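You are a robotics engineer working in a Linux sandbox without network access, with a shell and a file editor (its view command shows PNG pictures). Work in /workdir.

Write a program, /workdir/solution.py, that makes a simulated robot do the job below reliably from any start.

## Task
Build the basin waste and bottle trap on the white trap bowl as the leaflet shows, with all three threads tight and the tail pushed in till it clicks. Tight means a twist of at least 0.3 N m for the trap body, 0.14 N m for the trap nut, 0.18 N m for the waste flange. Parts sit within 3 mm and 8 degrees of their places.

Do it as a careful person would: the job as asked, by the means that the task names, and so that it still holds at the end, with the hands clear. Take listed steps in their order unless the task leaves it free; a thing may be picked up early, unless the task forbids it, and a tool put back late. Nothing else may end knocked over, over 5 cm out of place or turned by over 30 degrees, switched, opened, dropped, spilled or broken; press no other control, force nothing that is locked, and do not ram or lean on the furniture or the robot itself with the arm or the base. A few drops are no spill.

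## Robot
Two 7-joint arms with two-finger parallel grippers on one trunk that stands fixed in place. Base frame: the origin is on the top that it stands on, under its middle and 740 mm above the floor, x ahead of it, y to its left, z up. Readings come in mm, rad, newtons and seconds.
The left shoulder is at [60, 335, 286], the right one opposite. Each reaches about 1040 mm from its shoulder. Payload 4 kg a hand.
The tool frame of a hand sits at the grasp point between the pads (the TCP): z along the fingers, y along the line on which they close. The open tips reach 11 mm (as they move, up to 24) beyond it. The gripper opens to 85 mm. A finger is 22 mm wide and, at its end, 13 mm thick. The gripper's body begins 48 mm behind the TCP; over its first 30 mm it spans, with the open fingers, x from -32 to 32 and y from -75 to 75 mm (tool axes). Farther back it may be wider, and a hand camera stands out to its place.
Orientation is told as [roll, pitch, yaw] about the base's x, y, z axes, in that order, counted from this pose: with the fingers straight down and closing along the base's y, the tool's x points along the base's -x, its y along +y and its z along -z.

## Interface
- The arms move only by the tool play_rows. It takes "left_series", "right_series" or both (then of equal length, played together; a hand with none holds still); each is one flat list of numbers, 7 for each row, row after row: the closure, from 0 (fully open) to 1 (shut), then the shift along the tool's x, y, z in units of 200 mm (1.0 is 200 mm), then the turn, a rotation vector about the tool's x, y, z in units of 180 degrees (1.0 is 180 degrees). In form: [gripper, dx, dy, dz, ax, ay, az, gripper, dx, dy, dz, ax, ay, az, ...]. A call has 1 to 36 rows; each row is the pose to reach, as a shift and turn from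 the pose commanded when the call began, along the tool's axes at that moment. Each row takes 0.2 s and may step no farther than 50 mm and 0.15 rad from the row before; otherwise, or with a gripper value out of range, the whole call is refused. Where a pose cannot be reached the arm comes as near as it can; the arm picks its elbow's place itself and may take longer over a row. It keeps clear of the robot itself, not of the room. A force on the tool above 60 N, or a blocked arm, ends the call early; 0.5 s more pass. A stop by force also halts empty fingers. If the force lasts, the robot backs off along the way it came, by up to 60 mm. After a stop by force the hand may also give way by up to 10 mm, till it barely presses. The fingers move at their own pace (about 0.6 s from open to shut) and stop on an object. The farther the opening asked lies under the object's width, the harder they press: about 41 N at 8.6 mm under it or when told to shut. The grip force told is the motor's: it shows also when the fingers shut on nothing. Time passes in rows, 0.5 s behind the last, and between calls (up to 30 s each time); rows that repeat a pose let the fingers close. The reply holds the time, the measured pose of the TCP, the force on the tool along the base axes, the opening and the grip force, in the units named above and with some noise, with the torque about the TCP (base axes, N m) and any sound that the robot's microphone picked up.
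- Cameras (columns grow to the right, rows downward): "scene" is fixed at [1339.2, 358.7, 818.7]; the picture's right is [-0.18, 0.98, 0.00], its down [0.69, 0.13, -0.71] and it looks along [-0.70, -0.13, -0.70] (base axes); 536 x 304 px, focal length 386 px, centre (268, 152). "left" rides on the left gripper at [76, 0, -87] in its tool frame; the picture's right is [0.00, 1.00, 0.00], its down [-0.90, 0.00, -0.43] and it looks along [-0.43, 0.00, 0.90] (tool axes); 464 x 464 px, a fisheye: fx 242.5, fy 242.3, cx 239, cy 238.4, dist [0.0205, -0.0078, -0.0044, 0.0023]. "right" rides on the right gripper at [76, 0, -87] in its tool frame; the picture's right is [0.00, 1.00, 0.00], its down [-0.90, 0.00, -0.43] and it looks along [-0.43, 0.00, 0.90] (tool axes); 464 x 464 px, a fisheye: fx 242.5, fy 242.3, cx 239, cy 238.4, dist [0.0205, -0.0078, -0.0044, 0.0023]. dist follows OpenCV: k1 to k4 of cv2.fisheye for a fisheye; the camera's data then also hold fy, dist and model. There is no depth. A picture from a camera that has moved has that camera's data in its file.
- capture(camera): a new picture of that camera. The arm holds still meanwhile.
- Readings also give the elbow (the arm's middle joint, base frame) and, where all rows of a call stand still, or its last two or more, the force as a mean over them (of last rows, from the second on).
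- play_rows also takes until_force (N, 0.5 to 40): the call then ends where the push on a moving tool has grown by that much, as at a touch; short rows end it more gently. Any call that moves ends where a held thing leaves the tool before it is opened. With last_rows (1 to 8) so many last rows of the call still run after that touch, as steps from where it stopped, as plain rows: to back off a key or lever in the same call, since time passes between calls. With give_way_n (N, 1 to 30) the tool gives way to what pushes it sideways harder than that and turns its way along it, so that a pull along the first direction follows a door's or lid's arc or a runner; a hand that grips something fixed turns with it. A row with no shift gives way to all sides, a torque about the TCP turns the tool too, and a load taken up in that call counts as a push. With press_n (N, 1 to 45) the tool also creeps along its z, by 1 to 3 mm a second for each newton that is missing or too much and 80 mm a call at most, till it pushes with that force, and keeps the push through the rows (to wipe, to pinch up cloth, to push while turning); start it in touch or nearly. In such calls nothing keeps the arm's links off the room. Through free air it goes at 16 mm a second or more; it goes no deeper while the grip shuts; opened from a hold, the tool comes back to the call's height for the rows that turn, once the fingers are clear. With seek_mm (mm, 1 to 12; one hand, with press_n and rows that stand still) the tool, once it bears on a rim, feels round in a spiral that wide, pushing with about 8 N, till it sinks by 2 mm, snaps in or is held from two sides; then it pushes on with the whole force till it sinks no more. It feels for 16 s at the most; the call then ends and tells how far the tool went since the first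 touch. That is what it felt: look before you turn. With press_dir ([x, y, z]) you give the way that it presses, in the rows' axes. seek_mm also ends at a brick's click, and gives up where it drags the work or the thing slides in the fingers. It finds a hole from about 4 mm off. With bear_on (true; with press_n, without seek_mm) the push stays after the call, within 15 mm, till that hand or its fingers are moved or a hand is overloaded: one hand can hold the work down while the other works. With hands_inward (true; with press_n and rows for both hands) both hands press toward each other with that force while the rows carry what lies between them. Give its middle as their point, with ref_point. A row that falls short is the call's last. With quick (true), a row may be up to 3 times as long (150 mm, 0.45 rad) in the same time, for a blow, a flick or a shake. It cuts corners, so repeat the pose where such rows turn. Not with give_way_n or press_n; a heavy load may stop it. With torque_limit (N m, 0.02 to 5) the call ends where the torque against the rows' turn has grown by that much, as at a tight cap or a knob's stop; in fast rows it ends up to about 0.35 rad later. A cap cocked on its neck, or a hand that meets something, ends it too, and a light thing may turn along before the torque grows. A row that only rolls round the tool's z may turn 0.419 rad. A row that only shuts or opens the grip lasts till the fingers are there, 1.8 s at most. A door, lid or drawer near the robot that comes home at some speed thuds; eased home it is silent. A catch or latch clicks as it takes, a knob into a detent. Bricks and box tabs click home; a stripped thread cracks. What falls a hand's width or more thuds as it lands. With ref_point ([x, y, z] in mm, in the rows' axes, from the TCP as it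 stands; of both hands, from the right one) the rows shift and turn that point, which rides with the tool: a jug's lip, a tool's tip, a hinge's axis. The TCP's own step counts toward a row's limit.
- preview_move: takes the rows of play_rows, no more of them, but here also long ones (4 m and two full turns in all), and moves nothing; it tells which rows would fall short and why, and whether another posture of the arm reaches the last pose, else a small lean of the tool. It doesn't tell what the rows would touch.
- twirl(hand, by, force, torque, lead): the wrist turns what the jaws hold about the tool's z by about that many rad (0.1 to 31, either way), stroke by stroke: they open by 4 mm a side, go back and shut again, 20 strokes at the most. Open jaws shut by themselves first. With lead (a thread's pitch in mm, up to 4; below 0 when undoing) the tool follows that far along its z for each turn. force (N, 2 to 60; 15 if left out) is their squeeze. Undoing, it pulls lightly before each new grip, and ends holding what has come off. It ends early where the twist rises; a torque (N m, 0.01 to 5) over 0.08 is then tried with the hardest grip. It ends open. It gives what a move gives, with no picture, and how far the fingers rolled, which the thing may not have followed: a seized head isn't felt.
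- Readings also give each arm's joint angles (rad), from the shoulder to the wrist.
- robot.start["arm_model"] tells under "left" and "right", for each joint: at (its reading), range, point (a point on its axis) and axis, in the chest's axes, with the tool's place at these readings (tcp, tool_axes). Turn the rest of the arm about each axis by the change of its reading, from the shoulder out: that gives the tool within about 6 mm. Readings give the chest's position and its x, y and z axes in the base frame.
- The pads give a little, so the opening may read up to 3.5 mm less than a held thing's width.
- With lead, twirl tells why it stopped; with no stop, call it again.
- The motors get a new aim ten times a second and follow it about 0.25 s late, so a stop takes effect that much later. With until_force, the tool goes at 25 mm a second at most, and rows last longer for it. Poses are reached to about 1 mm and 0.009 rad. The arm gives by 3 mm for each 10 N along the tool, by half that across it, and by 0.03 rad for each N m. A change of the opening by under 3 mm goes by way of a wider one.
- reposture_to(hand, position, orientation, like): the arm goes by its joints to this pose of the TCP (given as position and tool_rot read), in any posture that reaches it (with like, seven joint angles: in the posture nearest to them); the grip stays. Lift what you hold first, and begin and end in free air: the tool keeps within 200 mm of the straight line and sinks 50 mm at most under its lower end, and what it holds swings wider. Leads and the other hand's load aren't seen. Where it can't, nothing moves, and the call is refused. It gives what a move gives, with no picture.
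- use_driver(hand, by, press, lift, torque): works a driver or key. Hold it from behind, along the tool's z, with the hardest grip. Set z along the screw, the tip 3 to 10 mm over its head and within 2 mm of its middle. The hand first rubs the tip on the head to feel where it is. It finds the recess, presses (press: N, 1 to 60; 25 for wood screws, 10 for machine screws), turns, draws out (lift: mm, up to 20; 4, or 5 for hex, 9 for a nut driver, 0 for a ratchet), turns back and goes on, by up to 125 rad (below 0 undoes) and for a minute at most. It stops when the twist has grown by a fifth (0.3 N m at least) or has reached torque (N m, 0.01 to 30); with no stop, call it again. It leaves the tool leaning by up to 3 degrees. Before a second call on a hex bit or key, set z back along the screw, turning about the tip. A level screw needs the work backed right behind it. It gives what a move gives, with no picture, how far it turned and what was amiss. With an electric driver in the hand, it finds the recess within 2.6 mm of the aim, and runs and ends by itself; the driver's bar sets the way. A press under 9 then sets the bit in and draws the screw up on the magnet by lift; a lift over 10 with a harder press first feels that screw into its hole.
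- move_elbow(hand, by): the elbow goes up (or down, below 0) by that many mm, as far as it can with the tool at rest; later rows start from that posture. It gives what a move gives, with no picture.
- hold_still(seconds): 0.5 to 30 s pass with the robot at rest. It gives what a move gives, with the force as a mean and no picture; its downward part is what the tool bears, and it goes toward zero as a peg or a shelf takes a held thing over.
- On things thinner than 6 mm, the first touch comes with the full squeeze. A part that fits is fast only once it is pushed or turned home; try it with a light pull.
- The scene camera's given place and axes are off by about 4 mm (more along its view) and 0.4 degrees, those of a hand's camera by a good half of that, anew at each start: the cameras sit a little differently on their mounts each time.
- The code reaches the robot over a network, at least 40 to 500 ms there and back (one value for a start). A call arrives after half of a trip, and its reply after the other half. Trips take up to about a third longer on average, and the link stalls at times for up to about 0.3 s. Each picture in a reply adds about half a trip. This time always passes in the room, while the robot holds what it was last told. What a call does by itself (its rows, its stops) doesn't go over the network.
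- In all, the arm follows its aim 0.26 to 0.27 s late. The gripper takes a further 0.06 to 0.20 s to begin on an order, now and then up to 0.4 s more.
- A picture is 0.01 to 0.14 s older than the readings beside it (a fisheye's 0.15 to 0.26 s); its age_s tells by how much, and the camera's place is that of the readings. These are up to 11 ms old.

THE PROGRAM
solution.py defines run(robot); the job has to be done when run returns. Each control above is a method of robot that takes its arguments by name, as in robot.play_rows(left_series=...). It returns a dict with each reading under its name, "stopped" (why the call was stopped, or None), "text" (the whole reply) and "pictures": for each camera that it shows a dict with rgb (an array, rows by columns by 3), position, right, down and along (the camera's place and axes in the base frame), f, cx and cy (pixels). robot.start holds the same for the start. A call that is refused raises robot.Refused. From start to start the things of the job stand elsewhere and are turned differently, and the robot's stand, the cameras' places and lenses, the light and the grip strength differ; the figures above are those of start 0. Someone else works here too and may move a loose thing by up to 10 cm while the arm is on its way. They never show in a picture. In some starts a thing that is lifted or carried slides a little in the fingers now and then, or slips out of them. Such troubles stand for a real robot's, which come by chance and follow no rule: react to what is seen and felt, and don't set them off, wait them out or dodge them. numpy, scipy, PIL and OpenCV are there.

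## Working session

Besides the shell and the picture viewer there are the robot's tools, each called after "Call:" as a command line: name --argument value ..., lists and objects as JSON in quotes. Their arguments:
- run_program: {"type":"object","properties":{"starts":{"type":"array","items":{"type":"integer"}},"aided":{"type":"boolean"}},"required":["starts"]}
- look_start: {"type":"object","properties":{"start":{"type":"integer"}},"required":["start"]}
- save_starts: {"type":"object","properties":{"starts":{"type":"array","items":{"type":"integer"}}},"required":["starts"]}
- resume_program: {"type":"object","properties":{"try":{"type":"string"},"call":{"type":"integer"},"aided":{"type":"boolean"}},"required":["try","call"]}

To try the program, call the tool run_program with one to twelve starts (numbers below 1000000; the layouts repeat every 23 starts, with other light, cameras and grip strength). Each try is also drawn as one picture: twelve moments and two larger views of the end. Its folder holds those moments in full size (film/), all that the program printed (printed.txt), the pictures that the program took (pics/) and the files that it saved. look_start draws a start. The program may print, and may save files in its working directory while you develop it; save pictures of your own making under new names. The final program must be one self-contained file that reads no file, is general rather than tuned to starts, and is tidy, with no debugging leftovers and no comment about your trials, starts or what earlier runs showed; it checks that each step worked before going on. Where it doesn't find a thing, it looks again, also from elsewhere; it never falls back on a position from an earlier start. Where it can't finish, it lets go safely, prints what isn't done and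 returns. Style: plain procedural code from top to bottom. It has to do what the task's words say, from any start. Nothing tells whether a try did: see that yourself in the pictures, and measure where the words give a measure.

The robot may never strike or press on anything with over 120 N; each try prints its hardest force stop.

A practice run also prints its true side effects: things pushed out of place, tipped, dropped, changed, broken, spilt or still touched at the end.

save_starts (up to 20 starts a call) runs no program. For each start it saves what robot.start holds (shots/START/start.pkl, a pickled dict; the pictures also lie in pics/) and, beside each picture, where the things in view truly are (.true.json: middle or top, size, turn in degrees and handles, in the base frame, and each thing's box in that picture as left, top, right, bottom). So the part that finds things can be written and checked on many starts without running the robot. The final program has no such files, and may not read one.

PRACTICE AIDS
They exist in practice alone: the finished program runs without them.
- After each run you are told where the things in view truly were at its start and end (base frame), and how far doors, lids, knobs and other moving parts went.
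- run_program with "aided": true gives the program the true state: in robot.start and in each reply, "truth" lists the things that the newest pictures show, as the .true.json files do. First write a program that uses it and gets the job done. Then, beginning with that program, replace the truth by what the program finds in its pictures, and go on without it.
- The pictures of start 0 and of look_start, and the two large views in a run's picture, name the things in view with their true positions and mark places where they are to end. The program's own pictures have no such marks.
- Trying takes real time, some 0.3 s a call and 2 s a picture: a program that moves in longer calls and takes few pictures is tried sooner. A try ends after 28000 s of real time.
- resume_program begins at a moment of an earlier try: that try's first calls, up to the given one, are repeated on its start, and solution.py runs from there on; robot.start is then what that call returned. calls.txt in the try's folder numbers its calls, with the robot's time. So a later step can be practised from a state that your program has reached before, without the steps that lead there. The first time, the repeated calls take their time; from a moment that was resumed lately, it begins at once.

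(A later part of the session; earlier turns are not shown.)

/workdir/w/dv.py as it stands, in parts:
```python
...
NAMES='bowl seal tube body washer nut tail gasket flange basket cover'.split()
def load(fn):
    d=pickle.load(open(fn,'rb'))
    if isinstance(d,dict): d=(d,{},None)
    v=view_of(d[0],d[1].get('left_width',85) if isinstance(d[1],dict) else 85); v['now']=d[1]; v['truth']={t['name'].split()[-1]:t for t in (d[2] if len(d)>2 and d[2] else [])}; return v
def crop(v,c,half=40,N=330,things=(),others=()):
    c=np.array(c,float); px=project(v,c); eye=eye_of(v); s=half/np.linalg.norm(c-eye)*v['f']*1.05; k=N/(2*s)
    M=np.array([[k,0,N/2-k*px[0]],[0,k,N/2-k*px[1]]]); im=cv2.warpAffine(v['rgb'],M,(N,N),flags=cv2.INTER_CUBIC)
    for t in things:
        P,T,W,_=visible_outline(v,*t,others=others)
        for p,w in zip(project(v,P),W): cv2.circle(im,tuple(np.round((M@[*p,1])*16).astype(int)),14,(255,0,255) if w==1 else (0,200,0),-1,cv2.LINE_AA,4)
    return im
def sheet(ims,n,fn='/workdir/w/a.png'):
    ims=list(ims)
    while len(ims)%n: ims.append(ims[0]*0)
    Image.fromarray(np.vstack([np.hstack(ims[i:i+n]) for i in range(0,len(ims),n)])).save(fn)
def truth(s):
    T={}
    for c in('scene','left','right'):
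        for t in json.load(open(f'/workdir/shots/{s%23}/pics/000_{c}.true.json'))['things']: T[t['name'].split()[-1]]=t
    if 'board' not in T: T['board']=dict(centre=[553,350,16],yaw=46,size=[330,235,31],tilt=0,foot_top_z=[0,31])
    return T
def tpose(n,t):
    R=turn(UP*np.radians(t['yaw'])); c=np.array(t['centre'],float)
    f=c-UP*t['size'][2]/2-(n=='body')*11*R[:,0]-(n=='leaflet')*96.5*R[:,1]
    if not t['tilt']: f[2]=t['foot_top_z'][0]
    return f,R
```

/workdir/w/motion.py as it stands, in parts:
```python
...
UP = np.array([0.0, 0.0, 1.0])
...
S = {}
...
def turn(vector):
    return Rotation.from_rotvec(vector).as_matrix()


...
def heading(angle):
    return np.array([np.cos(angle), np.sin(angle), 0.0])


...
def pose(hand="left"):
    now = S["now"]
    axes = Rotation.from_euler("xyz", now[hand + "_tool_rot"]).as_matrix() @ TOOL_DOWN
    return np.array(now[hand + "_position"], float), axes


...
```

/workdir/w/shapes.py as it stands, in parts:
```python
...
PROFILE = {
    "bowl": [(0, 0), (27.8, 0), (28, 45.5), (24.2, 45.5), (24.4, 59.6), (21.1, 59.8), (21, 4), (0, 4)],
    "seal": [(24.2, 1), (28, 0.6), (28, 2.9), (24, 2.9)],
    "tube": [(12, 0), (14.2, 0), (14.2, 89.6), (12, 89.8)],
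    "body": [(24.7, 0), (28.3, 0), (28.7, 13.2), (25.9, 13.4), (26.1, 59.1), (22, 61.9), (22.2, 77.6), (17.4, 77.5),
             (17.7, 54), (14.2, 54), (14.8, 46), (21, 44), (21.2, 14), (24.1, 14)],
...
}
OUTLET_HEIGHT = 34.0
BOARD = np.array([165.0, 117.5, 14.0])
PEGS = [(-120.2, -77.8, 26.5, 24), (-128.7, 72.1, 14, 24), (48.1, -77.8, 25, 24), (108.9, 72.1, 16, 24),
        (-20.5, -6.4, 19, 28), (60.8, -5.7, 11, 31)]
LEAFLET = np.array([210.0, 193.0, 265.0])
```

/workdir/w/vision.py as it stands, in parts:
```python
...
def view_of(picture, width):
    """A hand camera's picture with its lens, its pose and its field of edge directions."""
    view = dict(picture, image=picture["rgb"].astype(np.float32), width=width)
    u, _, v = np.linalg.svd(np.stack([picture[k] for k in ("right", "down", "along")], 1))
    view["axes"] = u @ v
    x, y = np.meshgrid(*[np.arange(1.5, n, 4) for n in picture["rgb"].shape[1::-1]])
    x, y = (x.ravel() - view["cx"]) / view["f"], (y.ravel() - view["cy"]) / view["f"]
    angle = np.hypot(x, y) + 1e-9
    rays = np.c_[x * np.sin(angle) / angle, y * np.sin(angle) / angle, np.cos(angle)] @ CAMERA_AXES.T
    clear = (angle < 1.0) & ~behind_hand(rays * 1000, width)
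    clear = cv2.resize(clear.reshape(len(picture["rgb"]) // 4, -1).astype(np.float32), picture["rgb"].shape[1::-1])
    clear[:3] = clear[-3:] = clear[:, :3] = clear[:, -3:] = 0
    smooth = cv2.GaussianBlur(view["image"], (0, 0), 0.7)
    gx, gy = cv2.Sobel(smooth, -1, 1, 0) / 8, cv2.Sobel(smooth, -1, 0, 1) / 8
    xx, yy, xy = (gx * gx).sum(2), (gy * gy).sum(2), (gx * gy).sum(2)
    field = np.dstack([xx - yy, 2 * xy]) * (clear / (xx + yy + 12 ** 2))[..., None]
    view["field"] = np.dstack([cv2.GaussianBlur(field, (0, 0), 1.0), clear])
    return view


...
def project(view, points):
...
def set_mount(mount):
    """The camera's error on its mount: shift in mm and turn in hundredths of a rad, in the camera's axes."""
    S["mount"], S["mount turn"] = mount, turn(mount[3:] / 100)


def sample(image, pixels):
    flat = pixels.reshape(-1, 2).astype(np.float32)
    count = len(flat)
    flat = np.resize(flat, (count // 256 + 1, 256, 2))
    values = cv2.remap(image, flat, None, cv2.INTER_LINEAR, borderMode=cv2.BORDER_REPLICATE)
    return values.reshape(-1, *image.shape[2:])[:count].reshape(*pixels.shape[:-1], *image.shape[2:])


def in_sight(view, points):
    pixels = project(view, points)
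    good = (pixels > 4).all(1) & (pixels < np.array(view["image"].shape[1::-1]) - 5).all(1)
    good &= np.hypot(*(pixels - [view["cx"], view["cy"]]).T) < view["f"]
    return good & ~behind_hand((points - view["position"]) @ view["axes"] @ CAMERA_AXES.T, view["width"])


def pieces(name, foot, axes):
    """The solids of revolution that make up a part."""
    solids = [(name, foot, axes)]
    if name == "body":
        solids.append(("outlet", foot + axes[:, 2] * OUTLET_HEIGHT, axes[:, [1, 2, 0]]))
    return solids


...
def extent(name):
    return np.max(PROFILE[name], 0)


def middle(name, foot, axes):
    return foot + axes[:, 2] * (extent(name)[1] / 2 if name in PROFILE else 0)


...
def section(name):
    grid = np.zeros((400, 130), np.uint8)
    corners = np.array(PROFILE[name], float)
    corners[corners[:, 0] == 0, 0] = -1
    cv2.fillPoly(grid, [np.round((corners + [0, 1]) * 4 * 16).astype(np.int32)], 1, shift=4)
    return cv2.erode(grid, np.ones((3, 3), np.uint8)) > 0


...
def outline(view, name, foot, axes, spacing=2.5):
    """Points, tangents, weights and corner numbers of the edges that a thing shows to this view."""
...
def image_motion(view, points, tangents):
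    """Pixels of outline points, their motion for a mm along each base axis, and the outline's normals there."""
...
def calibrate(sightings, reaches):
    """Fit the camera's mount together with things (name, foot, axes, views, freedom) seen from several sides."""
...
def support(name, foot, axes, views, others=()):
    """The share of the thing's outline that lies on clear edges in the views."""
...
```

View /workdir/w/a.png

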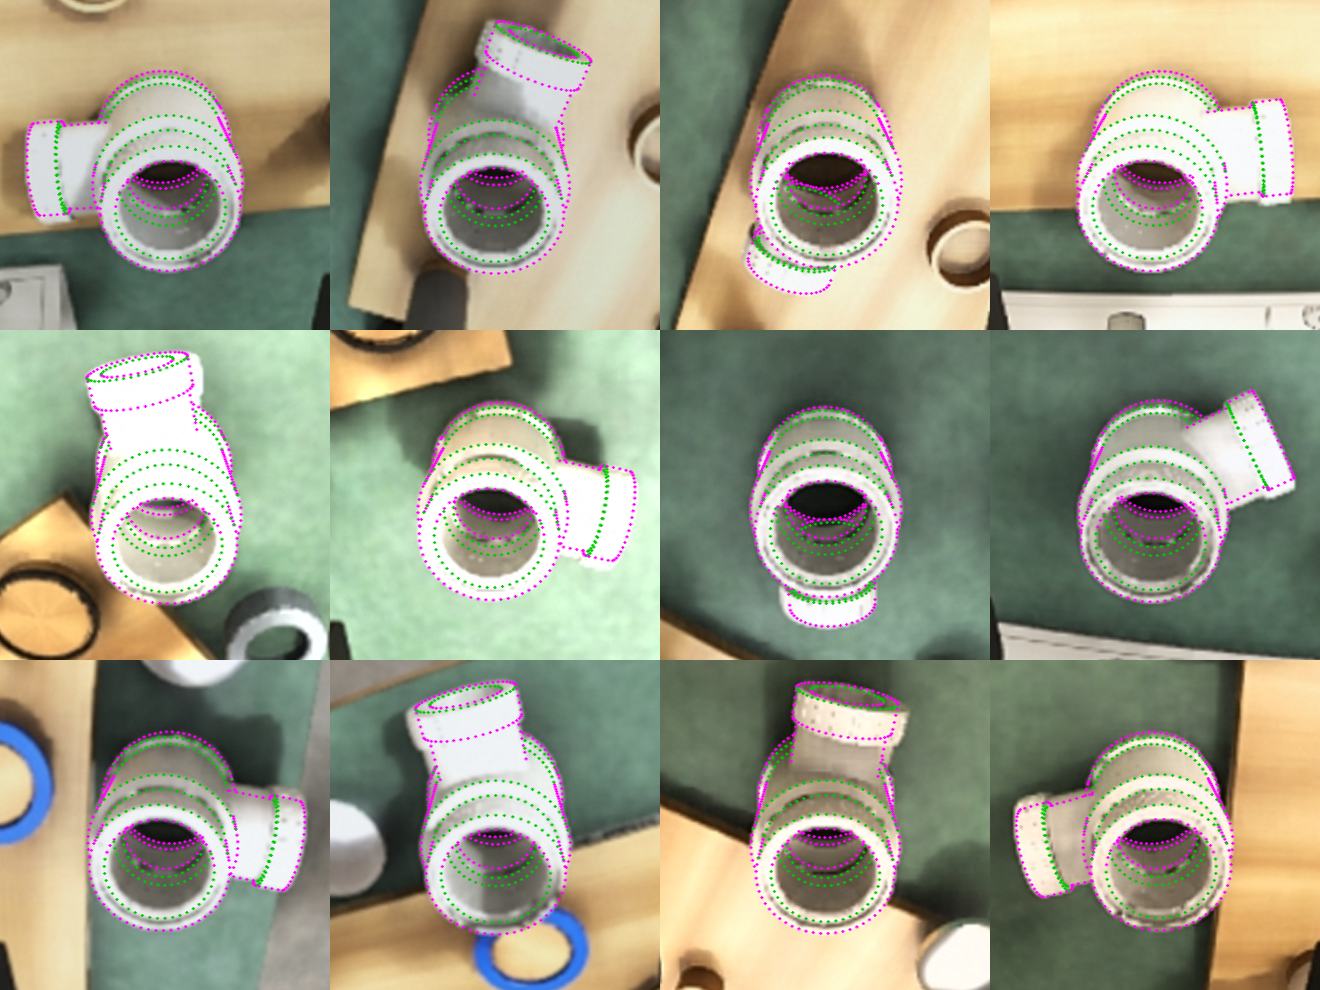

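```bash
cd /workdir
cat > w/search.py <<'E'


MAP_STEP = 3.0
MAP = np.dstack([*np.meshgrid(np.arange(60, 1080, MAP_STEP), np.arange(-300, 900, MAP_STEP)), np.zeros((400, 340))])


def greenness(colours):
    red, green, blue = np.moveaxis(colours, -1, 0)
    return np.clip((np.minimum(green - red, 2 * (green - blue) + 14) / (green + red + 20) - 0.025) / 0.04, 0, 1)


def table_map(views, height=0.0):
    """Over the map: +1 where the views show the green table top, -1 where they show something else, 0 if unseen."""
    votes = seen = 0
    for view in views:
        pixels = project(view, MAP + UP * height)
        weight = sample(view["field"], pixels)[..., 2] * (np.linalg.norm(MAP - view["position"], axis=2) < 520)
        votes = votes + weight * (2 * greenness(sample(view["image"], pixels)) - 1)
        seen = seen + weight
    return (votes / np.maximum(seen, 1)).astype(np.float32)


def find_table_edge(table):
    """The table's edge on the right arm's side: its outward normal, and its distance along that."""
    best = 0, None
    for angle in np.radians(np.arange(-150, 30, 0.5)):
        along = ((MAP @ heading(angle)).ravel() + 2000) / MAP_STEP
        drop = np.convolve(np.bincount(along.astype(int), table.ravel()), [-1, -1, -1, 1, 1, 1], "same")
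        if drop.max() > best[0]:
            best = drop.max(), (heading(angle), drop.argmax() * MAP_STEP - 2000)
    return best[1]


def find_rectangle(table, half, yaws):
    """Middle and axes of the rectangle of this size that stands out best from the table."""
    offsets = np.dstack([*np.meshgrid(*[np.arange(-85, 86) * MAP_STEP] * 2), np.zeros((171, 171))])
    best = -np.inf, None
    for yaw in yaws:
        outside = (np.abs(offsets @ turn(UP * yaw))[..., :2] - half[:2]).max(2)
        band = np.clip(outside / MAP_STEP, -1, 1) * (np.abs(outside) < 15)
        score = cv2.filter2D(table, -1, band.astype(np.float32), borderType=cv2.BORDER_CONSTANT)
        if score.max() > best[0]:
            best = score.max(), (MAP.reshape(-1, 3)[score.argmax()], turn(UP * yaw))
    return best[1]


def find_furniture(views):
    """Find the table's edge, the board and the leaflet, and fit the camera's mount to the board."""
    place, axes = find_rectangle(table_map(views, BOARD[2]), BOARD, np.radians(np.arange(0, 180, 1.5)))
    place, axes = calibrate([("board", place, axes, views, FLAT)], (8, 6, 5, 4, 3, 2.5, 2))[0]
    S["board"] = max([(place, axes), (place, axes @ turn(UP * np.pi))], key=lambda b: support("board", *b, views))
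    table = table_map(views)
    S["edge"] = find_table_edge(table)
    S["table"] = table.copy()
    table[beyond_board(MAP) < 5] = 0
    table[MAP @ S["edge"][0] > S["edge"][1] - 20] = 0
    facing = np.arctan2(S["edge"][0][1], S["edge"][0][0]) + np.pi / 2
    S["leaflet"] = find_rectangle(table, LEAFLET * [1, 0.5, 0], facing + np.radians(np.arange(-25, 26)))
    return support("board", *S["board"], views) > 0.3


def beyond_board(points):
    return (np.abs((points - S["board"][0]) @ S["board"][1])[..., :2] - BOARD[:2]).max(-1)


FLAT = [10, 10, 0.03, 0.03, 0.03, 5]
E
cat > w/t12.py <<'E'
exec(open('w/dv.py').read())
ims=[]
for s in map(int,sys.argv[1:]):
    d=glob.glob(f'runs/01[68]_start{s}')[0]; sv=[load(f'{d}/sv{k}.pkl') for k in range(9)]
    set_mount(np.zeros(6)); t=time.time(); ok=find_furniture(sv); T=truth(s)
    for v in sv: T.update(v['truth'])
    b=S['board']; l=S['leaflet']; tl=T['leaflet']; yl=np.degrees(np.arctan2(l[1][1,0],l[1][0,0]))
    print(s,'%.1fs'%(time.time()-t),'sup %.2f %.2f'%(support('board',*b,sv),support('board',b[0],b[1]@turn(UP*np.pi),sv)),(b[0]-T['board']['centre'])[:2],'%.1f'%(np.degrees(np.arctan2(b[1][1,0],b[1][0,0]))-T['board']['yaw']),'leaf',((l[0]-tl['centre'])@l[1])[:2].round(),'%.0f'%(yl-tl['yaw']),'edge %.1f %.0f'%(np.degrees(np.arctan2(S['edge'][0][1],S['edge'][0][0])),S['edge'][1]),flush=True)
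    ims.append(cv2.cvtColor(((S['table'][::-1]+1)*127).astype(np.uint8),cv2.COLOR_GRAY2RGB)[::2,::2])
    pickle.dump({k:S[k] for k in('board','leaflet','edge','table','mount')},open(f'/tmp/furn{s}.pkl','wb'))
sheet(ims,6,'w/a.png' if sys.argv[1]=='35' else 'w/b.png')
E
python3 w/t12.py $(seq 23 34) > /tmp/o1 & python3 w/t12.py $(seq 35 46) >/tmp/o2; wait; cat /tmp/o1 /tmp/o2
```

```text
23 4.1s sup 0.69 0.64 [0.16 0.61] 0.1 leaf [1. 4.] 0 edge -45.0 346
24 3.8s sup 0.69 0.65 [0.77 0.34] 0.1 leaf [1. 1.] 0 edge -45.0 346
25 4.8s sup 0.69 0.66 [-0.15  0.89] 0.1 leaf [0. 4.] 0 edge -45.0 346
26 4.9s sup 0.67 0.62 [-0.28 -0.99] 0.1 leaf [-4.  1.] -1 edge -45.0 346
27 4.1s sup 0.64 0.60 [ 1.2  -0.38] 0.1 leaf [-1.  2.] -1 edge -45.0 349
28 4.4s sup 0.67 0.63 [ 0.64 -0.4 ] 0.1 leaf [3. 1.] 0 edge -45.0 346
29 4.4s sup 0.75 0.69 [-1.18 -1.82] 0.0 leaf [1. 4.] 0 edge -45.0 346
30 4.0s sup 0.68 0.63 [-0.08 -1.23] -0.0 leaf [-4.  3.] -0 edge -45.0 349
31 4.4s sup 0.60 0.55 [ 0.14 -0.3 ] 0.4 leaf [0. 0.] 0 edge -45.0 346
32 3.9s sup 0.68 0.64 [-0.28 -0.7 ] 0.1 leaf [-0.  1.] 0 edge -45.0 346
33 4.0s sup 0.67 0.63 [ 0.11 -0.32] 0.0 leaf [-0.  3.] -0 edge -45.0 346
34 3.7s sup 0.65 0.62 [-0.22 -1.08] 0.2 leaf [-4.  0.] 0 edge -45.0 346
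35 3.9s sup 0.70 0.65 [-0.96  0.75] 0.1 leaf [1. 4.] 0 edge -45.0 346
36 4.0s sup 0.67 0.63 [-0.62  0.45] 0.1 leaf [1. 3.] 0 edge -45.0 346
37 4.4s sup 0.74 0.71 [ 1.68 -1.4 ] -0.1 leaf [-1. -1.] -0 edge -45.0 346
38 4.2s sup 0.73 0.68 [ 1.25 -0.44] 0.2 leaf [-2.  2.] 0 edge -45.0 346
39 4.2s sup 0.69 0.63 [ 0.79 -1.13] 0.1 leaf [-1. -1.] 0 edge -45.0 349
40 3.9s sup 0.74 0.71 [-0.9  -0.18] 0.1 leaf [2. 1.] 0 edge -45.0 346
41 4.0s sup 0.73 0.68 [-0.05 -1.13] -0.4 leaf [-2.  2.] 0 edge -45.0 346
42 5.6s sup 0.73 0.70 [-0.18  0.66] 0.1 leaf [2. 3.] 0 edge -45.0 346
43 4.8s sup 0.64 0.60 [-0.88 -0.28] 0.1 leaf [1. 4.] 0 edge -45.0 346
44 3.9s sup 0.72 0.68 [-0.06  0.57] 0.1 leaf [3. 3.] 0 edge -45.0 346
45 3.9s sup 0.71 0.66 [-0.24 -0.61] 0.1 leaf [-4. -2.] -1 edge -45.0 346
46 3.8s sup 0.69 0.65 [-0.49  0.56] 0.1 leaf [-1.  1.] 0 edge -45.0 346
```

View /workdir/w/a.png

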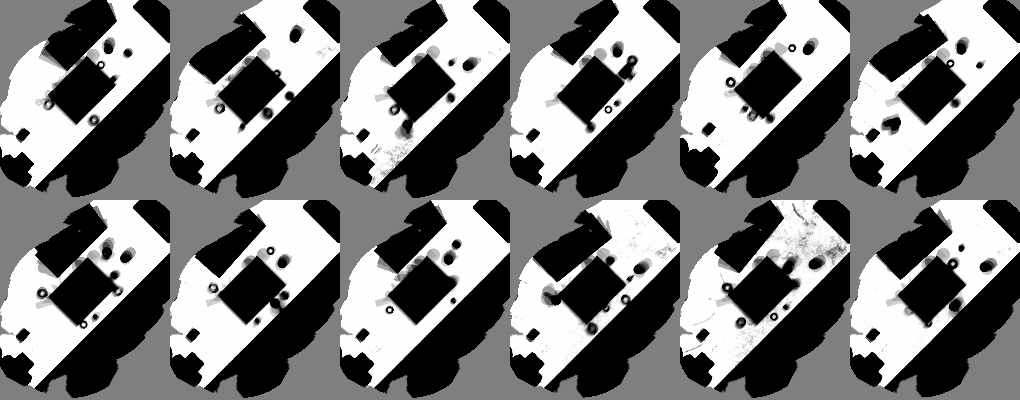

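```bash
cd /workdir && cat > w/t13.py <<'E'
exec(open('w/dv.py').read())
def ch(c): return np.r_[(c[1]-c[0])/(c[1]+c[0]+20),(c[1]-c[2])/(c[1]+c[2]+20)].round(2)
for s in range(23,47):
    d=glob.glob(f'runs/01[68]_start{s}')[0]; F=pickle.load(open(f'/tmp/furn{s}.pkl','rb')); set_mount(F['mount'])
    v=load(f'{d}/sv1.pkl'); im=cv2.blur(v['image'],(5,5))
    l=F['leaflet']
    a=np.median(sample(im,project(v,np.array([[800+i,700,0.] for i in range(0,60,5)]+[[420+i,80+i,0] for i in range(0,60,5)]))),0)
    b=np.median(sample(im,project(v,F['board'][0]+np.array([[i,0,14.] for i in range(-100,100,5)]))),0)
    c=np.median(sample(im,project(v,np.array([[800+i,200+i,0.] for i in range(0,60,5)]))),0)
    w=np.percentile(sample(im,project(v,l[0]+np.array([[i,-90,8.] for i in range(-100,100,5)])@l[1].T)),70,0)
    print(s,'tab',a.round(),ch(a),'board',ch(b),'floor',ch(c),'white',w.round(),ch(w))
E
python3 w/t13.py
```

```text
23 tab [105. 130. 109.] [0.1  0.08] board [-0.06  0.11] floor [-0.03  0.05] white [236. 233. 221.] [-0.01  0.02]
24 tab [111. 131. 110.] [0.08 0.08] board [-0.05  0.11] floor [-0.01  0.06] white [254. 254. 245.] [-0.    0.02]
25 tab [110. 138. 122.] [0.11 0.06] board [-0.03  0.04] floor [-0.02  0.03] white [245. 243. 239.] [-0.    0.01]
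26 tab [73. 87. 69.] [0.08 0.1 ] board [-0.07  0.11] floor [-0.03  0.06] white [215. 205. 190.] [-0.02  0.04]
27 tab [ 98. 124. 107.] [0.1  0.06] board [-0.08  0.06] floor [-0.02  0.04] white [223. 217. 206.] [-0.01  0.02]
28 tab [108. 116.  96.] [0.03 0.09] board [-0.06  0.12] floor [-0.02  0.07] white [255. 254. 243.] [-0.    0.02]
29 tab [108. 132. 107.] [0.09 0.1 ] board [-0.04  0.06] floor [-0.02  0.08] white [253. 252. 245.] [-0.    0.01]
30 tab [111. 141. 121.] [0.11 0.07] board [-0.06  0.1 ] floor [-0.01  0.05] white [250. 247. 235.] [-0.01  0.02]
31 tab [112. 132. 106.] [0.08 0.1 ] board [-0.07  0.12] floor [-0.04  0.07] white [242. 233. 215.] [-0.02  0.04]
32 tab [105. 136. 133.] [0.12 0.01] board [-0.04  0.05] floor [ 0.   -0.01] white [217. 217. 223.] [ 0.   -0.01]
33 tab [110. 136. 119.] [0.1  0.06] board [-0.06  0.08] floor [-0.01  0.04] white [237. 228. 220.] [-0.02  0.02]
34 tab [ 87. 104.  82.] [0.08 0.11] board [-0.05  0.11] floor [-0.02  0.08] white [220. 211. 190.] [-0.02  0.05]
35 tab [ 91. 119. 106.] [0.12 0.05] board [-0.04  0.1 ] floor [-0.    0.03] white [187. 186. 180.] [-0.    0.02]
36 tab [160. 173. 154.] [0.04 0.05] board [-0.06  0.11] floor [-0.03  0.05] white [243. 239. 227.] [-0.01  0.02]
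37 tab [112. 116.  97.] [0.02 0.08] board [-0.03  0.08] floor [-0.03  0.06] white [254. 255. 249.] [0.   0.01]
38 tab [126. 153. 133.] [0.09 0.07] board [-0.03  0.05] floor [-0.02  0.04] white [243. 238. 225.] [-0.01  0.03]
39 tab [ 93. 120. 102.] [0.12 0.07] board [-0.08  0.11] floor [-0.01  0.05] white [219. 215. 204.] [-0.01  0.02]
40 tab [100. 125. 112.] [0.1  0.05] board [-0.08  0.09] floor [-0.02  0.03] white [248. 242. 236.] [-0.01  0.01]
41 tab [112. 138. 119.] [0.1  0.07] board [-0.05  0.08] floor [-0.02  0.04] white [246. 240. 233.] [-0.01  0.01]
42 tab [ 92. 113. 101.] [0.09 0.05] board [-0.05  0.07] floor [-0.01  0.03] white [219. 218. 214.] [-0.    0.01]
43 tab [119. 142. 116.] [0.08 0.09] board [-0.04  0.1 ] floor [-0.02  0.06] white [247. 243. 226.] [-0.01  0.04]
44 tab [123. 142. 113.] [0.07 0.1 ] board [-0.04  0.11] floor [-0.04  0.08] white [253. 249. 241.] [-0.01  0.02]
45 tab [ 96. 110.  87.] [0.06 0.11] board [-0.1   0.14] floor [-0.05  0.08] white [221. 202. 178.] [-0.04  0.06]
46 tab [129. 151. 130.] [0.07 0.07] board [-0.02  0.09] floor [-0.03  0.05] white [255. 255. 254.] [-0.  0.]
```

```bash
cd /workdir && python3 - <<'E'
s=open('w/search.py').read()
a=s.index('def greenness'); b=s.index('def table_map')
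s=s[:a]+'''def tint(colours, channel, other):
    return (colours[..., channel] - colours[..., other]) / (colours[..., channel] + colours[..., other] + 20)


def greenness(colours):
    return np.clip((tint(colours, 1, 0) - S["green"]) / 0.04 + 1.75, 0, 1) * (tint(colours, 2, 1) < 0.06)


'''+s[b:]
s=s.replace('''    place, axes = find_rectangle(table_map(views, BOARD[2])''','''    S["green"] = np.percentile([tint(view["image"][40:260:4, 80:400:4], 1, 0) for view in views], 80)
    place, axes = find_rectangle(table_map(views, BOARD[2])''')
s=s.replace('''

FLAT = [10, 10, 0.03, 0.03, 0.03, 5]
''','')
s=s.replace('''MAP_STEP = 3.0
''','''FLAT = [10, 10, 0.03, 0.03, 0.03, 30]
FREE = [10, 10, 6, 25, 25, 30]
MAP_STEP = 3.0
''')
s+='''

def beyond_leaflet(points):
    return (np.abs((points - S["leaflet"][0]) @ S["leaflet"][1])[..., :2] - LEAFLET[:2] * [1, 0.5]).max(-1)


def from_edge(points):
    return S["edge"][1] - points @ S["edge"][0]


def peg_place(index):
    return S["board"][0] + S["board"][1] @ [*PEGS[index][:2], 0]


@lru_cache(None)
def bulk(name):
    """Points inside a part's material, in its own frame."""
    points = []
    for solid, foot, axes in pieces(name, np.zeros(3), np.eye(3)):
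        rows, columns = np.nonzero(section(solid))
        picks = np.linspace(0, len(rows) - 1, 400 if solid == name else 100).astype(int)
        angles = np.arange(len(picks)) * 2.39996
        radii, heights = columns[picks] / 4, rows[picks] / 4 - 1
        points.append(foot + np.c_[radii * np.cos(angles), radii * np.sin(angles), heights] @ axes.T)
    return np.vstack(points)


def colour_share(name, foot, axes, views):
    """How much of the part's image has a colour that the part may have."""
    shares = []
    for view in views:
        points = foot + bulk(name)[::3] @ axes.T
        colours = sample(view["image"], project(view, points[in_sight(view, points)]))
        red = tint(colours, 0, 1) - np.abs(tint(colours, 1, 2)) > 0.1
        blue = (tint(colours, 2, 0) > 0.15) & (tint(colours, 2, 1) > 0.03)
        plain = (1 - greenness(colours)) * (tint(colours, 0, 2) < 0.25) * (tint(colours, 2, 0) < 0.25)
        dark = colours.max(1) < 130
        shares += list({"washer": red, "gasket": blue, "basket": blue, "seal": dark}.get(name, plain))
    return np.mean(shares) if shares else 0.0


def nearest_views(views, place, count):
    good = [view for view in views if in_sight(view, place[None])[0]]
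    return sorted(good, key=lambda view: np.linalg.norm(view["position"] - place))[:count]


def erase(views, name, foot, axes):
    """Take a found part's edges out of the views' fields, so that no other part is laid on them."""
    for view in views:
        hull = cv2.convexHull(project(view, foot + bulk(name) @ axes.T).astype(np.int32))
        if np.abs(hull).max() < 700:
            mask = cv2.dilate(cv2.fillConvexPoly(np.zeros(view["field"].shape[:2], np.uint8), hull, 1), np.ones((5, 5)))
            view["free"] = view["free"] * (1 - mask[..., None])


def busy_places(views, around, radius):
    """The map's places on the table near which the views show edges that no found part explains."""
    places = MAP.reshape(-1, 3)
    places = places[(np.linalg.norm(places[:, :2] - around[:2], axis=1) < radius) & (from_edge(places) > 0)
                    & (beyond_leaflet(places) > 0)]
    edges = seen = 0
    for view in views:
        energy = cv2.blur(np.linalg.norm(view["free"][..., :2], axis=2), (45, 45))
        pixels = project(view, places + UP * 20)
        weight = sample(view["field"], pixels)[:, 2] * (np.linalg.norm(places - view["position"], axis=1) < 480)
        edges, seen = edges + weight * sample(energy, pixels), seen + weight
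    return places[edges > 0.06 * np.maximum(seen, 1)]


def attitudes(name, tilts):
    """Ways in which a part may rest: its axes, and the height of its middle over the ground."""
    radius, height = extent(name)
    for tilt in np.radians(tilts):
        count = int(2 * np.pi * np.sin(tilt) * max(radius, height / 2) / 9) + 1
        for azimuth in np.arange(count) * 2 * np.pi / count:
            axes = turn(heading(azimuth) * tilt)
            yield axes, -((bulk(name)[:400] - UP * height / 2) @ axes[2]).min() + 0.5


def scan(name, middles, axes, views):
    """How well a part's outline runs along the edges in the views, at each of these neighbouring places."""
    centre = middles.mean(0)
    found = total = 0
    for view in views:
        points, tangents, weights, _ = outline(view, name, centre - middle(name, 0, axes), axes, 7)
        points, tangents = points[weights == 1], tangents[weights == 1]
        normals = image_motion(view, points, tangents)[2]
        values = sample(view["blurred"], project(view, points + (middles - centre)[:, None]))
        found = found + values[..., 0] @ (normals[:, 0] ** 2 - normals[:, 1] ** 2) + values[..., 1] @ (2 * normals.prod(1))
        total = total + values[..., 2].sum(1)
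    return found / (total + 30)


def merit(name, foot, axes, views):
    views = nearest_views(views, middle(name, foot, axes), 4)
    return support(name, foot, axes, views) * min(1, 0.3 + colour_share(name, foot, axes, views))


def guesses(name, views, places, tilts):
    """The best few rough poses of a part at these places."""
    shape = "barrel" if name == "body" else name
    for view in views:
        view["blurred"] = np.dstack([cv2.GaussianBlur(view["free"][..., :2], (0, 0), 1.0), view["field"][..., 2]])
    found = []
    tiles = np.unique(places // 66, axis=0, return_inverse=True)[1].ravel()
    for tile in range(tiles.max() + 1 if len(tiles) else 0):
        here = places[tiles == tile]
        near = nearest_views(views, here.mean(0) + UP * 20, 3)
        for axes, height in attitudes(shape, tilts) if near else ():
            beyond = beyond_board(here)
            middles = np.vstack([here[beyond > -10], here[beyond < 3] + UP * BOARD[2]]) + UP * height
            scores = scan(shape, middles, axes, near)
            found.append((scores.max(), middles[scores.argmax()] - middle(name, 0, axes), axes))
    found.sort(key=lambda guess: -guess[0])
    return found
'''
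open('w/search.py','w').write(s)
s=open('w/shapes.py').read()
s=s.replace('OUTLET_HEIGHT = 34.0','PROFILE["barrel"] = PROFILE["body"]\nOUTLET_HEIGHT = 34.0')
open('w/shapes.py','w').write(s)
s=open('w/vision.py').read()
s=s.replace('''    view["field"] = np.dstack([cv2.GaussianBlur(field, (0, 0), 1.0), clear])''','''    view["field"] = view["free"] = np.dstack([cv2.GaussianBlur(field, (0, 0), 1.0), clear]).astype(np.float32)''')
open('w/vision.py','w').write(s)
E
cat > w/t14.py <<'E'
exec(open('w/dv.py').read())
TILTS = {"bowl": (15, 90, 180), "seal": (15, 30), "tube": (90,), "body": (16, 92, 180), "washer": (15, 30, 45), "nut": (17,34,90,180), "tail": (82, 180), "gasket": (15,30), "flange": (20,40,160,180), "basket": (20, 82, 110), "cover": (22, 44, 160, 180)}
for s in map(int,sys.argv[1:]):
    d=glob.glob(f'runs/01[68]_start{s}')[0]; sv=[load(f'{d}/sv{k}.pkl') for k in range(9)]
    set_mount(np.zeros(6)); find_furniture(sv); T=truth(s)
    for n in 'seal tube gasket tail'.split(): erase(sv,n,*tpose(n,T[n]))
    for n in 'washer basket body bowl nut flange cover'.split():
        t=time.time(); P=busy_places(sv,np.array([60,335.]),900); c=np.array(T[n]['centre'])
        G=guesses(n,sv,P,(0,)+(TILTS[n] if T[n]['tilt'] else ()))
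        ok=[np.linalg.norm((middle(n,g[1],g[2])-c)[:2])<(20 if n=='body' else 8) for g in G]
        r=ok.index(True) if any(ok) else -1; w=ok.index(False)
        print(s,n,T[n]['tilt'],len(P),'%.1fs'%(time.time()-t),'rank',r,'%.2f'%G[r][0],'false %.2f'%G[w][0],G[w][1].round(),'col %.2f %.2f'%(colour_share(n,*G[r][1:],sv),colour_share(n,*G[w][1:],sv)),flush=True)
        erase(sv,n,*G[r][1:])
E
python3 w/t14.py 23 24 33 > /tmp/o1 & python3 w/t14.py 38 44 45 >/tmp/o2; wait; cat /tmp/o1 /tmp/o2
```

```text
23 washer 31 34595 12.7s rank 1 0.49 false 0.49 [540. 339.  13.] col 0.96 0.00
23 basket 0 34510 1.1s rank 0 0.34 false 0.26 [543. 336.  14.] col 1.00 0.00
23 body 0 34035 1.6s rank 0 0.36 false 0.32 [858. 498.   0.] col 0.95 0.90
23 bowl 0 33565 1.3s rank 0 0.52 false 0.31 [675. 510.   0.] col 1.00 0.76
23 nut 0 32617 1.2s rank 0 0.50 false 0.45 [675. 513.   0.] col 0.96 0.98
23 flange 0 32386 1.1s rank 0 0.51 false 0.24 [543. 336.  14.] col 0.96 0.65
23 cover 0 32006 0.9s rank 0 0.35 false 0.24 [543. 345.  14.] col 1.00 0.73
24 washer 25 32857 12.1s rank 5 0.49 false 0.50 [649. 208.   7.] col 0.97 0.00
24 basket 0 32793 1.1s rank 0 0.30 false 0.23 [609. 411.  14.] col 1.00 0.00
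24 body 16 32443 34.4s rank 5 0.35 false 0.43 [881. 525.   6.] col 0.88 0.88
24 bowl 0 32024 1.3s rank 0 0.58 false 0.29 [630. 225.   0.] col 1.00 0.35
24 nut 0 30847 1.3s rank 0 0.56 false 0.33 [477. 393.  14.] col 0.89 0.97
24 flange 0 30822 1.2s rank 0 0.37 false 0.28 [471. 285.  14.] col 0.98 0.89
24 cover 0 30822 0.9s rank 0 0.36 false 0.25 [543. 345.  14.] col 1.00 0.72
33 washer 0 33970 1.1s rank 0 0.55 false 0.49 [540. 339.  13.] col 0.95 0.00
33 basket 0 33868 1.3s rank 0 0.36 false 0.24 [609. 411.  14.] col 1.00 0.00
33 body 0 33670 1.8s rank 0 0.34 false 0.29 [705. 273.   0.] col 0.98 0.94
33 bowl 0 33558 1.8s rank 0 0.49 false 0.22 [ 219. -171.    0.] col 0.99 0.99
33 nut 0 33459 1.8s rank 0 0.42 false 0.28 [540. 339.  14.] col 0.91 0.78
33 flange 43 32863 26.6s rank 0 0.32 false 0.27 [540. 336.  32.] col 0.88 0.61
33 cover 0 32672 1.0s rank 0 0.37 false 0.23 [543. 342.  14.] col 1.00 0.78
38 washer 0 42229 1.3s rank 0 0.56 false 0.48 [534. 339.  13.] col 0.85 0.00
38 basket 0 42218 1.3s rank 0 0.34 false 0.25 [600. 414.  14.] col 0.98 0.00
38 body 94 42217 42.1s rank 1 0.36 false 0.37 [702. 582.   0.] col 0.99 0.82
38 bowl 0 42049 1.5s rank 0 0.58 false 0.27 [786. 534.   0.] col 1.00 0.78
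38 nut 0 41132 1.6s rank 0 0.51 false 0.37 [786. 531.   0.] col 0.99 0.98
38 flange 0 41126 1.4s rank 0 0.50 false 0.26 [534. 336.  14.] col 0.96 0.73
38 cover 0 40195 1.1s rank 0 0.37 false 0.26 [534. 345.  14.] col 1.00 0.76
44 washer 25 39148 14.3s rank 0 0.51 false 0.49 [540. 339.  13.] col 0.81 0.00
44 basket 82 39009 25.6s rank 28 0.20 false 0.29 [741. 309.  17.] col 0.60 0.00
44 body 0 38990 1.9s rank 0 0.38 false 0.34 [825. 483.   0.] col 0.94 0.88
44 bowl 0 38061 1.7s rank 0 0.57 false 0.23 [735. 315.   0.] col 1.00 0.42
44 nut 0 37596 2.1s rank 0 0.54 false 0.44 [549. 132.   0.] col 0.88 0.95
44 flange 0 37566 1.5s rank 0 0.50 false 0.25 [540. 336.  14.] col 0.94 0.52
44 cover 0 37548 1.3s rank 0 0.40 false 0.26 [543. 345.  14.] col 0.99 0.42
45 washer 0 38986 1.6s rank 0 0.56 false 0.50 [540. 339.  13.] col 0.94 0.00
45 basket 0 38986 2.0s rank 0 0.34 false 0.26 [543. 333.  14.] col 0.99 0.00
45 body 0 38986 1.9s rank 0 0.51 false 0.34 [858. 513.   0.] col 0.88 0.91
45 bowl 0 38579 1.6s rank 0 0.53 false 0.23 [426. 171.   0.] col 1.00 0.61
45 nut 0 37419 1.5s rank 0 0.55 false 0.36 [348. 369.   0.] col 0.96 0.94
45 flange 0 36908 1.5s rank 0 0.40 false 0.27 [540. 336.  14.] col 0.94 0.32
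45 cover 0 36380 1.1s rank 0 0.33 false 0.27 [540. 342.  14.] col 1.00 0.10
```

```bash
cd /workdir && python3 - <<'E'
s=open('w/search.py').read()
a=s.index('def colour_share'); b=s.index('def nearest_views')
s=s[:a]+'''def has_colour(name, colours):
    """Where these colours are ones that the part may have."""
    if name == "washer":
        return tint(colours, 0, 1) - np.abs(tint(colours, 1, 2)) > 0.1
    if name in ("gasket", "basket"):
        return (tint(colours, 2, 0) > 0.15) & (tint(colours, 2, 1) > 0.03)
    if name == "seal":
        return colours.max(-1) < 110
    return (greenness(colours) < 0.5) & (np.abs(tint(colours, 0, 2)) < 0.25)


def colour_share(name, foot, axes, views):
    points = foot + bulk(name)[::3] @ axes.T
    hits = [has_colour(name, sample(view["image"], project(view, points)))[in_sight(view, points)] for view in views]
    return sum(hit.sum() for hit in hits) / (sum(map(len, hits)) + 1)


'''+s[b:]
a=s.index('def busy_places'); b=s.index('def attitudes')
s=s[:a]+'''def likely_places(name, views, around, radius):
    """The places on the table near which the views show curved edges of the part's colour that nothing explains."""
    places = MAP.reshape(-1, 3)
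    places = places[(np.linalg.norm(places[:, :2] - around[:2], axis=1) < radius) & (from_edge(places) > 0)
                    & (beyond_leaflet(places) > 0)]
    size = np.hypot(extent(name)[0], extent(name)[1] / 2)
    edges = seen = 0
    for view in views:
        field = view["free"][..., :2] * cv2.dilate(has_colour(name, view["image"]) * 1.0, np.ones((5, 5)))[..., None]
        view["blurred"] = np.dstack([cv2.GaussianBlur(field, (0, 0), 1.0), view["field"][..., 2]]).astype(np.float32)
        window = (int(2.2 * size * view["f"] / view["position"][2]),) * 2
        curved = cv2.blur(np.linalg.norm(field, axis=2), window) - np.linalg.norm(cv2.blur(field, window), axis=2)
        pixels = project(view, places + UP * 20)
        weight = sample(view["field"], pixels)[:, 2] * (np.linalg.norm(places - view["position"], axis=1) < 480)
        edges, seen = edges + weight * sample(curved, pixels) * window[0], seen + weight
    return places[edges > BUSY * np.maximum(seen, 1)]


'''+s[b:]
a=s.index('def merit')
s=s[:a]+'''def merit(name, foot, axes, views):
    """How well a pose explains the views: about 1 for the part's true pose."""
    views = nearest_views(views, middle(name, foot, axes), 4)
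    colour = min(1, 0.2 + 1.2 * colour_share(name, foot, axes, views))
    return support(name, foot, axes, views) * colour / PARTS[name]["support"]


def refined(name, foot, axes, views):
    near = nearest_views(views, middle(name, foot, axes), 4)
    if name == "body":
        rolls = [axes @ turn(UP * roll) for roll in np.arange(0, 2 * np.pi, 0.2)]
        axes = max(rolls, key=lambda rolled: scan(name, middle(name, foot, axes)[None], rolled, near))
    foot, axes = fit(name, foot, axes, near, FLAT if abs(axes[2, 2]) > 0.999 else FREE)
    return merit(name, foot, axes, views), name, foot, axes


def offers(name, views, around, radius, tilts):
    """The few poses of a part that suit the views best, each with its merit."""
    shape = "barrel" if name == "body" else name
    places = likely_places(name, views, around, radius)
    tiles = np.unique(places // 66, axis=0, return_inverse=True)[1].ravel()
    guesses = []
    for tile in np.unique(tiles):
        here = places[tiles == tile]
        near = nearest_views(views, here.mean(0) + UP * 20, 3)
        beyond = beyond_board(here)
        ground = np.vstack([here[beyond > -10], here[beyond < 3] + UP * BOARD[2]])
        for axes, height in attitudes(shape, tilts) if near else ():
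            scores = scan(shape, ground + UP * height, axes, near)
            guesses.append((scores.max(), ground[scores.argmax()] + UP * height, axes))
    chosen = []
    for _, place, axes in sorted(guesses, key=lambda guess: -guess[0]):
        rivals = [other for at, other in chosen if np.linalg.norm(at - place) < 25]
        if len(rivals) < 5 and all(other[:, 2] @ axes[:, 2] < 0.97 for other in rivals):
            chosen.append((place, axes))
    chosen = chosen[:4 if len(tilts) == 1 else 16]
    found = [refined(name, place - middle(name, 0, axes), axes, views) for place, axes in chosen]
    return found


def overlaps(name, foot, axes):
    points = foot + bulk(name)[::4] @ axes.T
    for other, (other_foot, other_axes) in S["things"].items():
        local = (points - other_foot) @ other_axes
        radius, height = extent(other)
        inside = (np.hypot(local[:, 0], local[:, 1]) < radius + 1) & (local[:, 2] > -10) & (local[:, 2] < height + 5)
        if other != name and inside.mean() > 0.3:
            return True
    return False


def search(names, views, around=SHOULDER, radius=950):
    """Find these parts in the views: on their pegs, else standing upright, else lying in any way."""
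    for name in names:
        S["things"].pop(name, None)
    for view in views:
        view["free"] = view["field"]
    for name, place in S["things"].items():
        erase(views, name, *place)
    for stage, least in (("peg", 0.6), ("upright", 0.8), ("any", 0.5)):
        found = []
        for name in (name for name in names if name not in S["things"]):
            if stage != "peg":
                found += offers(name, views, around, radius, (0,) + PARTS[name]["tilts"] * (stage == "any"))
            elif "peg" in PARTS[name]:
                foot = peg_place(PARTS[name]["peg"]) + UP * 24
                foot, axes = fit(name, foot, np.eye(3), nearest_views(views, foot, 4), FLAT)
                found.append((merit(name, foot, axes, views), name, foot, axes))
        for value, name, foot, axes in sorted(found, key=lambda offer: -offer[0]):
            DEBUG.append((stage, value, name, foot, axes))
            if value > least and name not in S["things"] and not overlaps(name, foot, axes):
                S["things"][name] = foot, axes
                erase(views, name, foot, axes)
    return all(name in S["things"] for name in names)
DEBUG=[]; BUSY=1.5
'''
open('w/search.py','w').write(s)
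s=open('w/shapes.py').read()
s+='''SHOULDER = np.array([60.0, 335.0, 286.0])
PARTS = {
    "bowl": dict(support=0.7, tilts=(15, 90, 180)),
    "seal": dict(support=0.7, tilts=(15, 30), peg=0),
    "tube": dict(support=0.65, tilts=(90,), peg=1),
    "body": dict(support=0.5, tilts=(16, 92, 180)),
    "washer": dict(support=0.7, tilts=(15, 30, 45)),
    "nut": dict(support=0.65, tilts=(17, 34, 90, 180)),
    "tail": dict(support=0.55, tilts=(82, 180), peg=3),
    "gasket": dict(support=0.7, tilts=(15, 30), peg=2),
    "flange": dict(support=0.6, tilts=(20, 40, 160, 180)),
    "basket": dict(support=0.55, tilts=(20, 82, 110)),
    "cover": dict(support=0.6, tilts=(22, 44, 160, 180)),
}
'''
open('w/shapes.py','w').write(s)
E
cat > w/t15.py <<'E'
exec(open('w/dv.py').read())
_lp=likely_places; CNT={}
def likely_places(n,*a):
    P=_lp(n,*a); CNT[n]=len(P); return P
for s in map(int,sys.argv[1:]):
    d=glob.glob(f'runs/01[68]_start{s}')[0]; sv=[load(f'{d}/sv{k}.pkl') for k in range(9)]
    set_mount(np.zeros(6)); find_furniture(sv); T=truth(s); S['things']={}; DEBUG.clear(); t=time.time()
    search(NAMES,sv); out=[]
    for n in NAMES:
        c=np.array(T[n]['centre'])
        def err(f,R): return np.linalg.norm((middle(n,f,R)+(n=='body')*11*R[:,0]-c)[:2])
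        fal=max([g[1] for g in DEBUG if g[2]==n and err(*g[3:])>15]+[0])
        if n not in S['things']: out.append(f'{n} MISSING {max([g[1] for g in DEBUG if g[2]==n and err(*g[3:])<15]+[0]):.2f}'); continue
        f,R=S['things'][n]; e=err(f,R); tl=np.degrees(np.arccos(np.clip(R[2,2],-1,1)))
        out.append(f"{n[:3]} {merit(n,f,R,sv):.2f}/{fal:.2f}"+(f' e{e:.0f}!' if e>3 else '')+(f" T{tl:.0f}:{T[n]['tilt']}" if abs(tl)>2 or T[n]['tilt'] else ''))
    print(s,'%.0fs'%(time.time()-t),CNT['nut'],'|'.join(out),flush=True)
    pickle.dump({k:S[k] for k in('board','leaflet','edge','table','mount','green','things')},open(f'/tmp/furn{s}.pkl','wb'))
E
python3 w/t15.py $(seq 23 34) > /tmp/o1 2>&1 & python3 w/t15.py $(seq 35 46) >/tmp/o2 2>&1; wait; cat /tmp/o1 /tmp/o2
```

```text
23 14s 18852 bow 1.10/0.53|sea 1.15/0.00|tub 1.08/0.00|bod 1.11/0.62|was 0.86/0.00 T26:31|nut 1.06/0.69|tai 1.07/0.00|gas 1.07/0.00|fla 1.17/0.60|bas 1.24/0.48|cov 1.18/0.68
24 98s 19302 bow 1.00/0.37|sea 0.59/0.38|tub 0.92/0.00|bod 0.97/0.71 T15:16|was 0.85/0.07 T17:25|nut 1.02/0.58|tai 0.88/0.00|gas 0.98/0.00|fla 0.79/0.62 T10:0|bas 1.10/0.43|cov 1.09/0.98
25 14s 19923 bow 1.09/0.46|sea 0.95/0.00|tub 1.03/0.00|bod 0.99/0.54|washer MISSING 0.48|nut 1.15/0.55|tai 1.03/0.00|gas 1.09/0.00|fla 0.94/0.66|bas 1.21/0.47|cov 1.17/0.68
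26 15s 19756 bow 1.09/0.50|sea 1.06/0.00|tub 0.95/0.00|bod 0.97/0.61|was 1.01/0.05|nut 1.02/0.62|tai 1.01/0.00|gas 0.94/0.00|fla 0.88/0.65 T0:6|bas 1.12/0.45|cov 1.02/0.55
27 14s 20065 bow 0.96/0.49|sea 1.16/0.00|tub 0.88/0.00|bod 0.99/0.67|was 1.02/0.05|nut 0.99/0.67|tai 0.98/0.00|gas 1.07/0.00|fla 1.05/0.61|bas 1.16/0.44|cov 0.82/0.63
28 42s 15764 bow 0.99/0.49|sea 0.88/0.00|tub 0.90/0.00|bod 0.97/0.63|was 0.81/0.06 T22:0|nut 1.01/0.73 T17:17|tai 0.99/0.00|gas 1.02/0.00|fla 0.90/0.45|bas 1.12/0.44|cov 1.15/0.47
29 14s 19063 bow 1.05/0.66|sea 1.15/0.00|tub 1.03/0.00|bod 1.07/0.60|was 0.83/0.06|nut 1.19/0.72|tai 0.95/0.00|gas 1.06/0.00|fla 1.10/0.70|bas 1.26/0.48|cov 1.12/0.57
30 14s 20812 bow 1.03/0.43|sea 1.00/0.00|tub 0.94/0.00|bod 0.93/0.62|was 0.86/0.04|nut 1.11/0.50|tai 1.02/0.00|gas 1.07/0.00|fla 0.91/0.64|bas 1.09/0.43|cov 0.94/0.45
31 103s 20435 bow 0.70/0.53|sea 0.56/0.41 T8:0|tub 0.83/0.00|bod 0.82/0.47|was 0.86/0.11 T24:0|nut 1.00/0.57|tai 0.80/0.00|gas 0.89/0.00|fla 0.78/0.65 T10:0|bas 0.73/0.54 T21:0|cov 0.93/0.87
32 20s 22902 bow 0.99/0.42|sea 1.16/0.00|tub 0.98/0.00|bod 1.01/0.55|was 0.81/0.07 T2:0|nut 1.18/0.61|tai 1.01/0.00|gas 0.99/0.00|fla 1.09/0.72|bas 1.27/0.46|cov 1.12/0.53
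33 39s 19277 bow 0.95/0.46|sea 0.99/0.00|tub 0.94/0.00|bod 0.95/0.64|was 0.96/0.05|nut 1.01/0.48|tai 0.94/0.00|gas 0.97/0.00|fla 0.92/0.61 T41:43|bas 1.18/0.46|cov 1.11/0.62
34 59s 14766 bow 1.02/0.40|seal MISSING 0.50|tub 0.91/0.00|bod 0.86/0.48|was 0.89/0.00|nut 1.08/0.69 T21:20|tai 0.99/0.00|gas 0.90/0.00|fla 0.94/0.53 T0:5|bas 1.15/0.43|cov 1.25/0.91
35 14s 20957 bow 1.15/0.48|sea 1.18/0.00|tub 0.99/0.00|bod 1.06/0.67|was 0.95/0.08|nut 1.12/0.68|tai 1.03/0.00|gas 1.08/0.00|fla 1.19/0.67|bas 1.23/0.45|cov 1.22/0.60
36 13s 20857 bow 1.14/0.43|sea 1.15/0.00|tub 1.03/0.00|bod 1.01/0.64|was 0.91/0.08 T18:29|nut 1.15/0.70|tai 1.07/0.00|gas 1.10/0.00|fla 1.13/0.68|bas 1.27/0.47|cov 1.05/0.62
37 17s 20136 bow 1.01/0.48|seal MISSING 0.46|tub 0.96/0.00|bod 0.83/0.51|was 0.91/0.04|nut 1.15/0.66|tai 0.94/0.00|gas 0.88/0.00|fla 0.98/0.65 T0:4|bas 1.34/0.43|cov 0.99/0.98
38 76s 20092 bow 1.13/0.44|sea 1.05/0.00|tub 1.11/0.00|bod 1.14/0.67 T94:94|was 0.96/0.06|nut 1.14/0.60|tai 1.03/0.00|gas 0.98/0.00|fla 1.07/0.77|bas 1.26/0.49|cov 1.09/0.60
39 46s 16444 bow 1.05/0.45|sea 0.93/0.00|tub 0.94/0.00|bod 0.95/0.56|was 0.81/0.03|nut 1.14/0.62 T16:16|tai 1.13/0.00|gas 1.03/0.00|fla 1.02/0.48|bas 1.20/0.40|cov 0.88/0.64
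40 90s 21308 bow 1.07/0.41|sea 0.81/0.00|tub 0.85/0.00|bod 1.07/0.72 T94:93|was 0.80/0.00|nut 1.06/0.53|tai 1.03/0.00|gas 1.03/0.00|fla 0.98/0.70|bas 1.18/0.43|cov 0.95/0.54
41 49s 14531 bow 1.11/0.55|sea 1.15/0.00|tub 1.07/0.00|bod 1.15/0.62|was 0.93/0.08|nut 1.12/0.76 T17:17|tai 1.09/0.00|gas 1.06/0.00|fla 1.11/0.55|bas 1.24/0.46|cov 1.17/0.58
42 16s 19218 bow 1.02/0.52|sea 1.15/0.00|tub 0.87/0.00|bod 0.98/0.59|was 0.82/0.00|nut 1.05/0.56|tai 1.09/0.00|gas 1.05/0.00|fla 0.92/0.64|bas 1.14/0.42|cov 1.09/0.69
43 17s 19726 bow 1.10/0.47|sea 0.99/0.00|tub 1.01/0.00|bod 0.99/0.57|was 0.81/0.06|nut 1.05/0.61|tai 0.97/0.00|gas 1.00/0.00|fla 1.11/0.67|bas 1.21/0.44|cov 1.33/0.61
44 22s 19703 bow 1.05/0.52|sea 1.04/0.00|tub 1.02/0.00|bod 1.09/0.59|was 0.86/0.06 T26:25|nut 1.16/0.61|tai 1.05/0.00|gas 0.96/0.00|fla 1.07/0.77|bas 0.87/0.65 T83:82|cov 1.37/0.53
45 15s 19172 bow 1.12/0.66|sea 1.10/0.00|tub 1.03/0.00|bod 1.09/0.62|was 1.03/0.05|nut 1.18/0.64|tai 1.11/0.00|gas 1.08/0.00|fla 0.97/0.63|bas 1.21/0.46|cov 1.07/0.59
46 18s 20131 bow 1.04/0.47|sea 0.74/0.00|tub 0.96/0.00|bod 0.98/0.54|was 0.81/0.00 T27:31|nut 1.07/0.63|tai 0.98/0.00|gas 0.94/0.00|fla 1.09/0.58|bas 1.15/0.47|cov 1.13/0.60
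```

```bash
cd /workdir && python3 - <<'E'
s=open('w/search.py').read()
s=s.replace('''        return colours.max(-1) < 110''','''        return (colours.max(-1) < 175) & ((greenness(colours) < 0.5) | (colours.max(-1) < 60))''')
open('w/search.py','w').write(s)
s=open('w/shapes.py').read()
s=s.replace('"washer": dict(support=0.7,','"washer": dict(support=0.6,').replace('"basket": dict(support=0.55','"basket": dict(support=0.62').replace('"cover": dict(support=0.6,','"cover": dict(support=0.65,').replace('"nut": dict(support=0.65','"nut": dict(support=0.68')
open('w/shapes.py','w').write(s)
E
cat > w/t16.py <<'E'
exec(open('w/dv.py').read())
ims=[]
for s,n in ((25,'washer'),(28,'washer'),(37,'seal'),(44,'basket')):
    d=glob.glob(f'runs/01[68]_start{s}')[0]; sv=[load(f'{d}/sv{k}.pkl') for k in range(9)]
    S.update(pickle.load(open(f'/tmp/furn{s}.pkl','rb'))); set_mount(S['mount']); c=np.array(truth(s)[n]['centre'],float)
    vs=nearest_views(sv,c,4); print(len(vs))
    ims+=[crop(v,c,45,250,[(n,*S['things'][n])] if n in S['things'] else []) for v in (vs*4)[:4]]
sheet(ims,4)
E
python3 w/t16.py
```

```text
4
4
4
4
```

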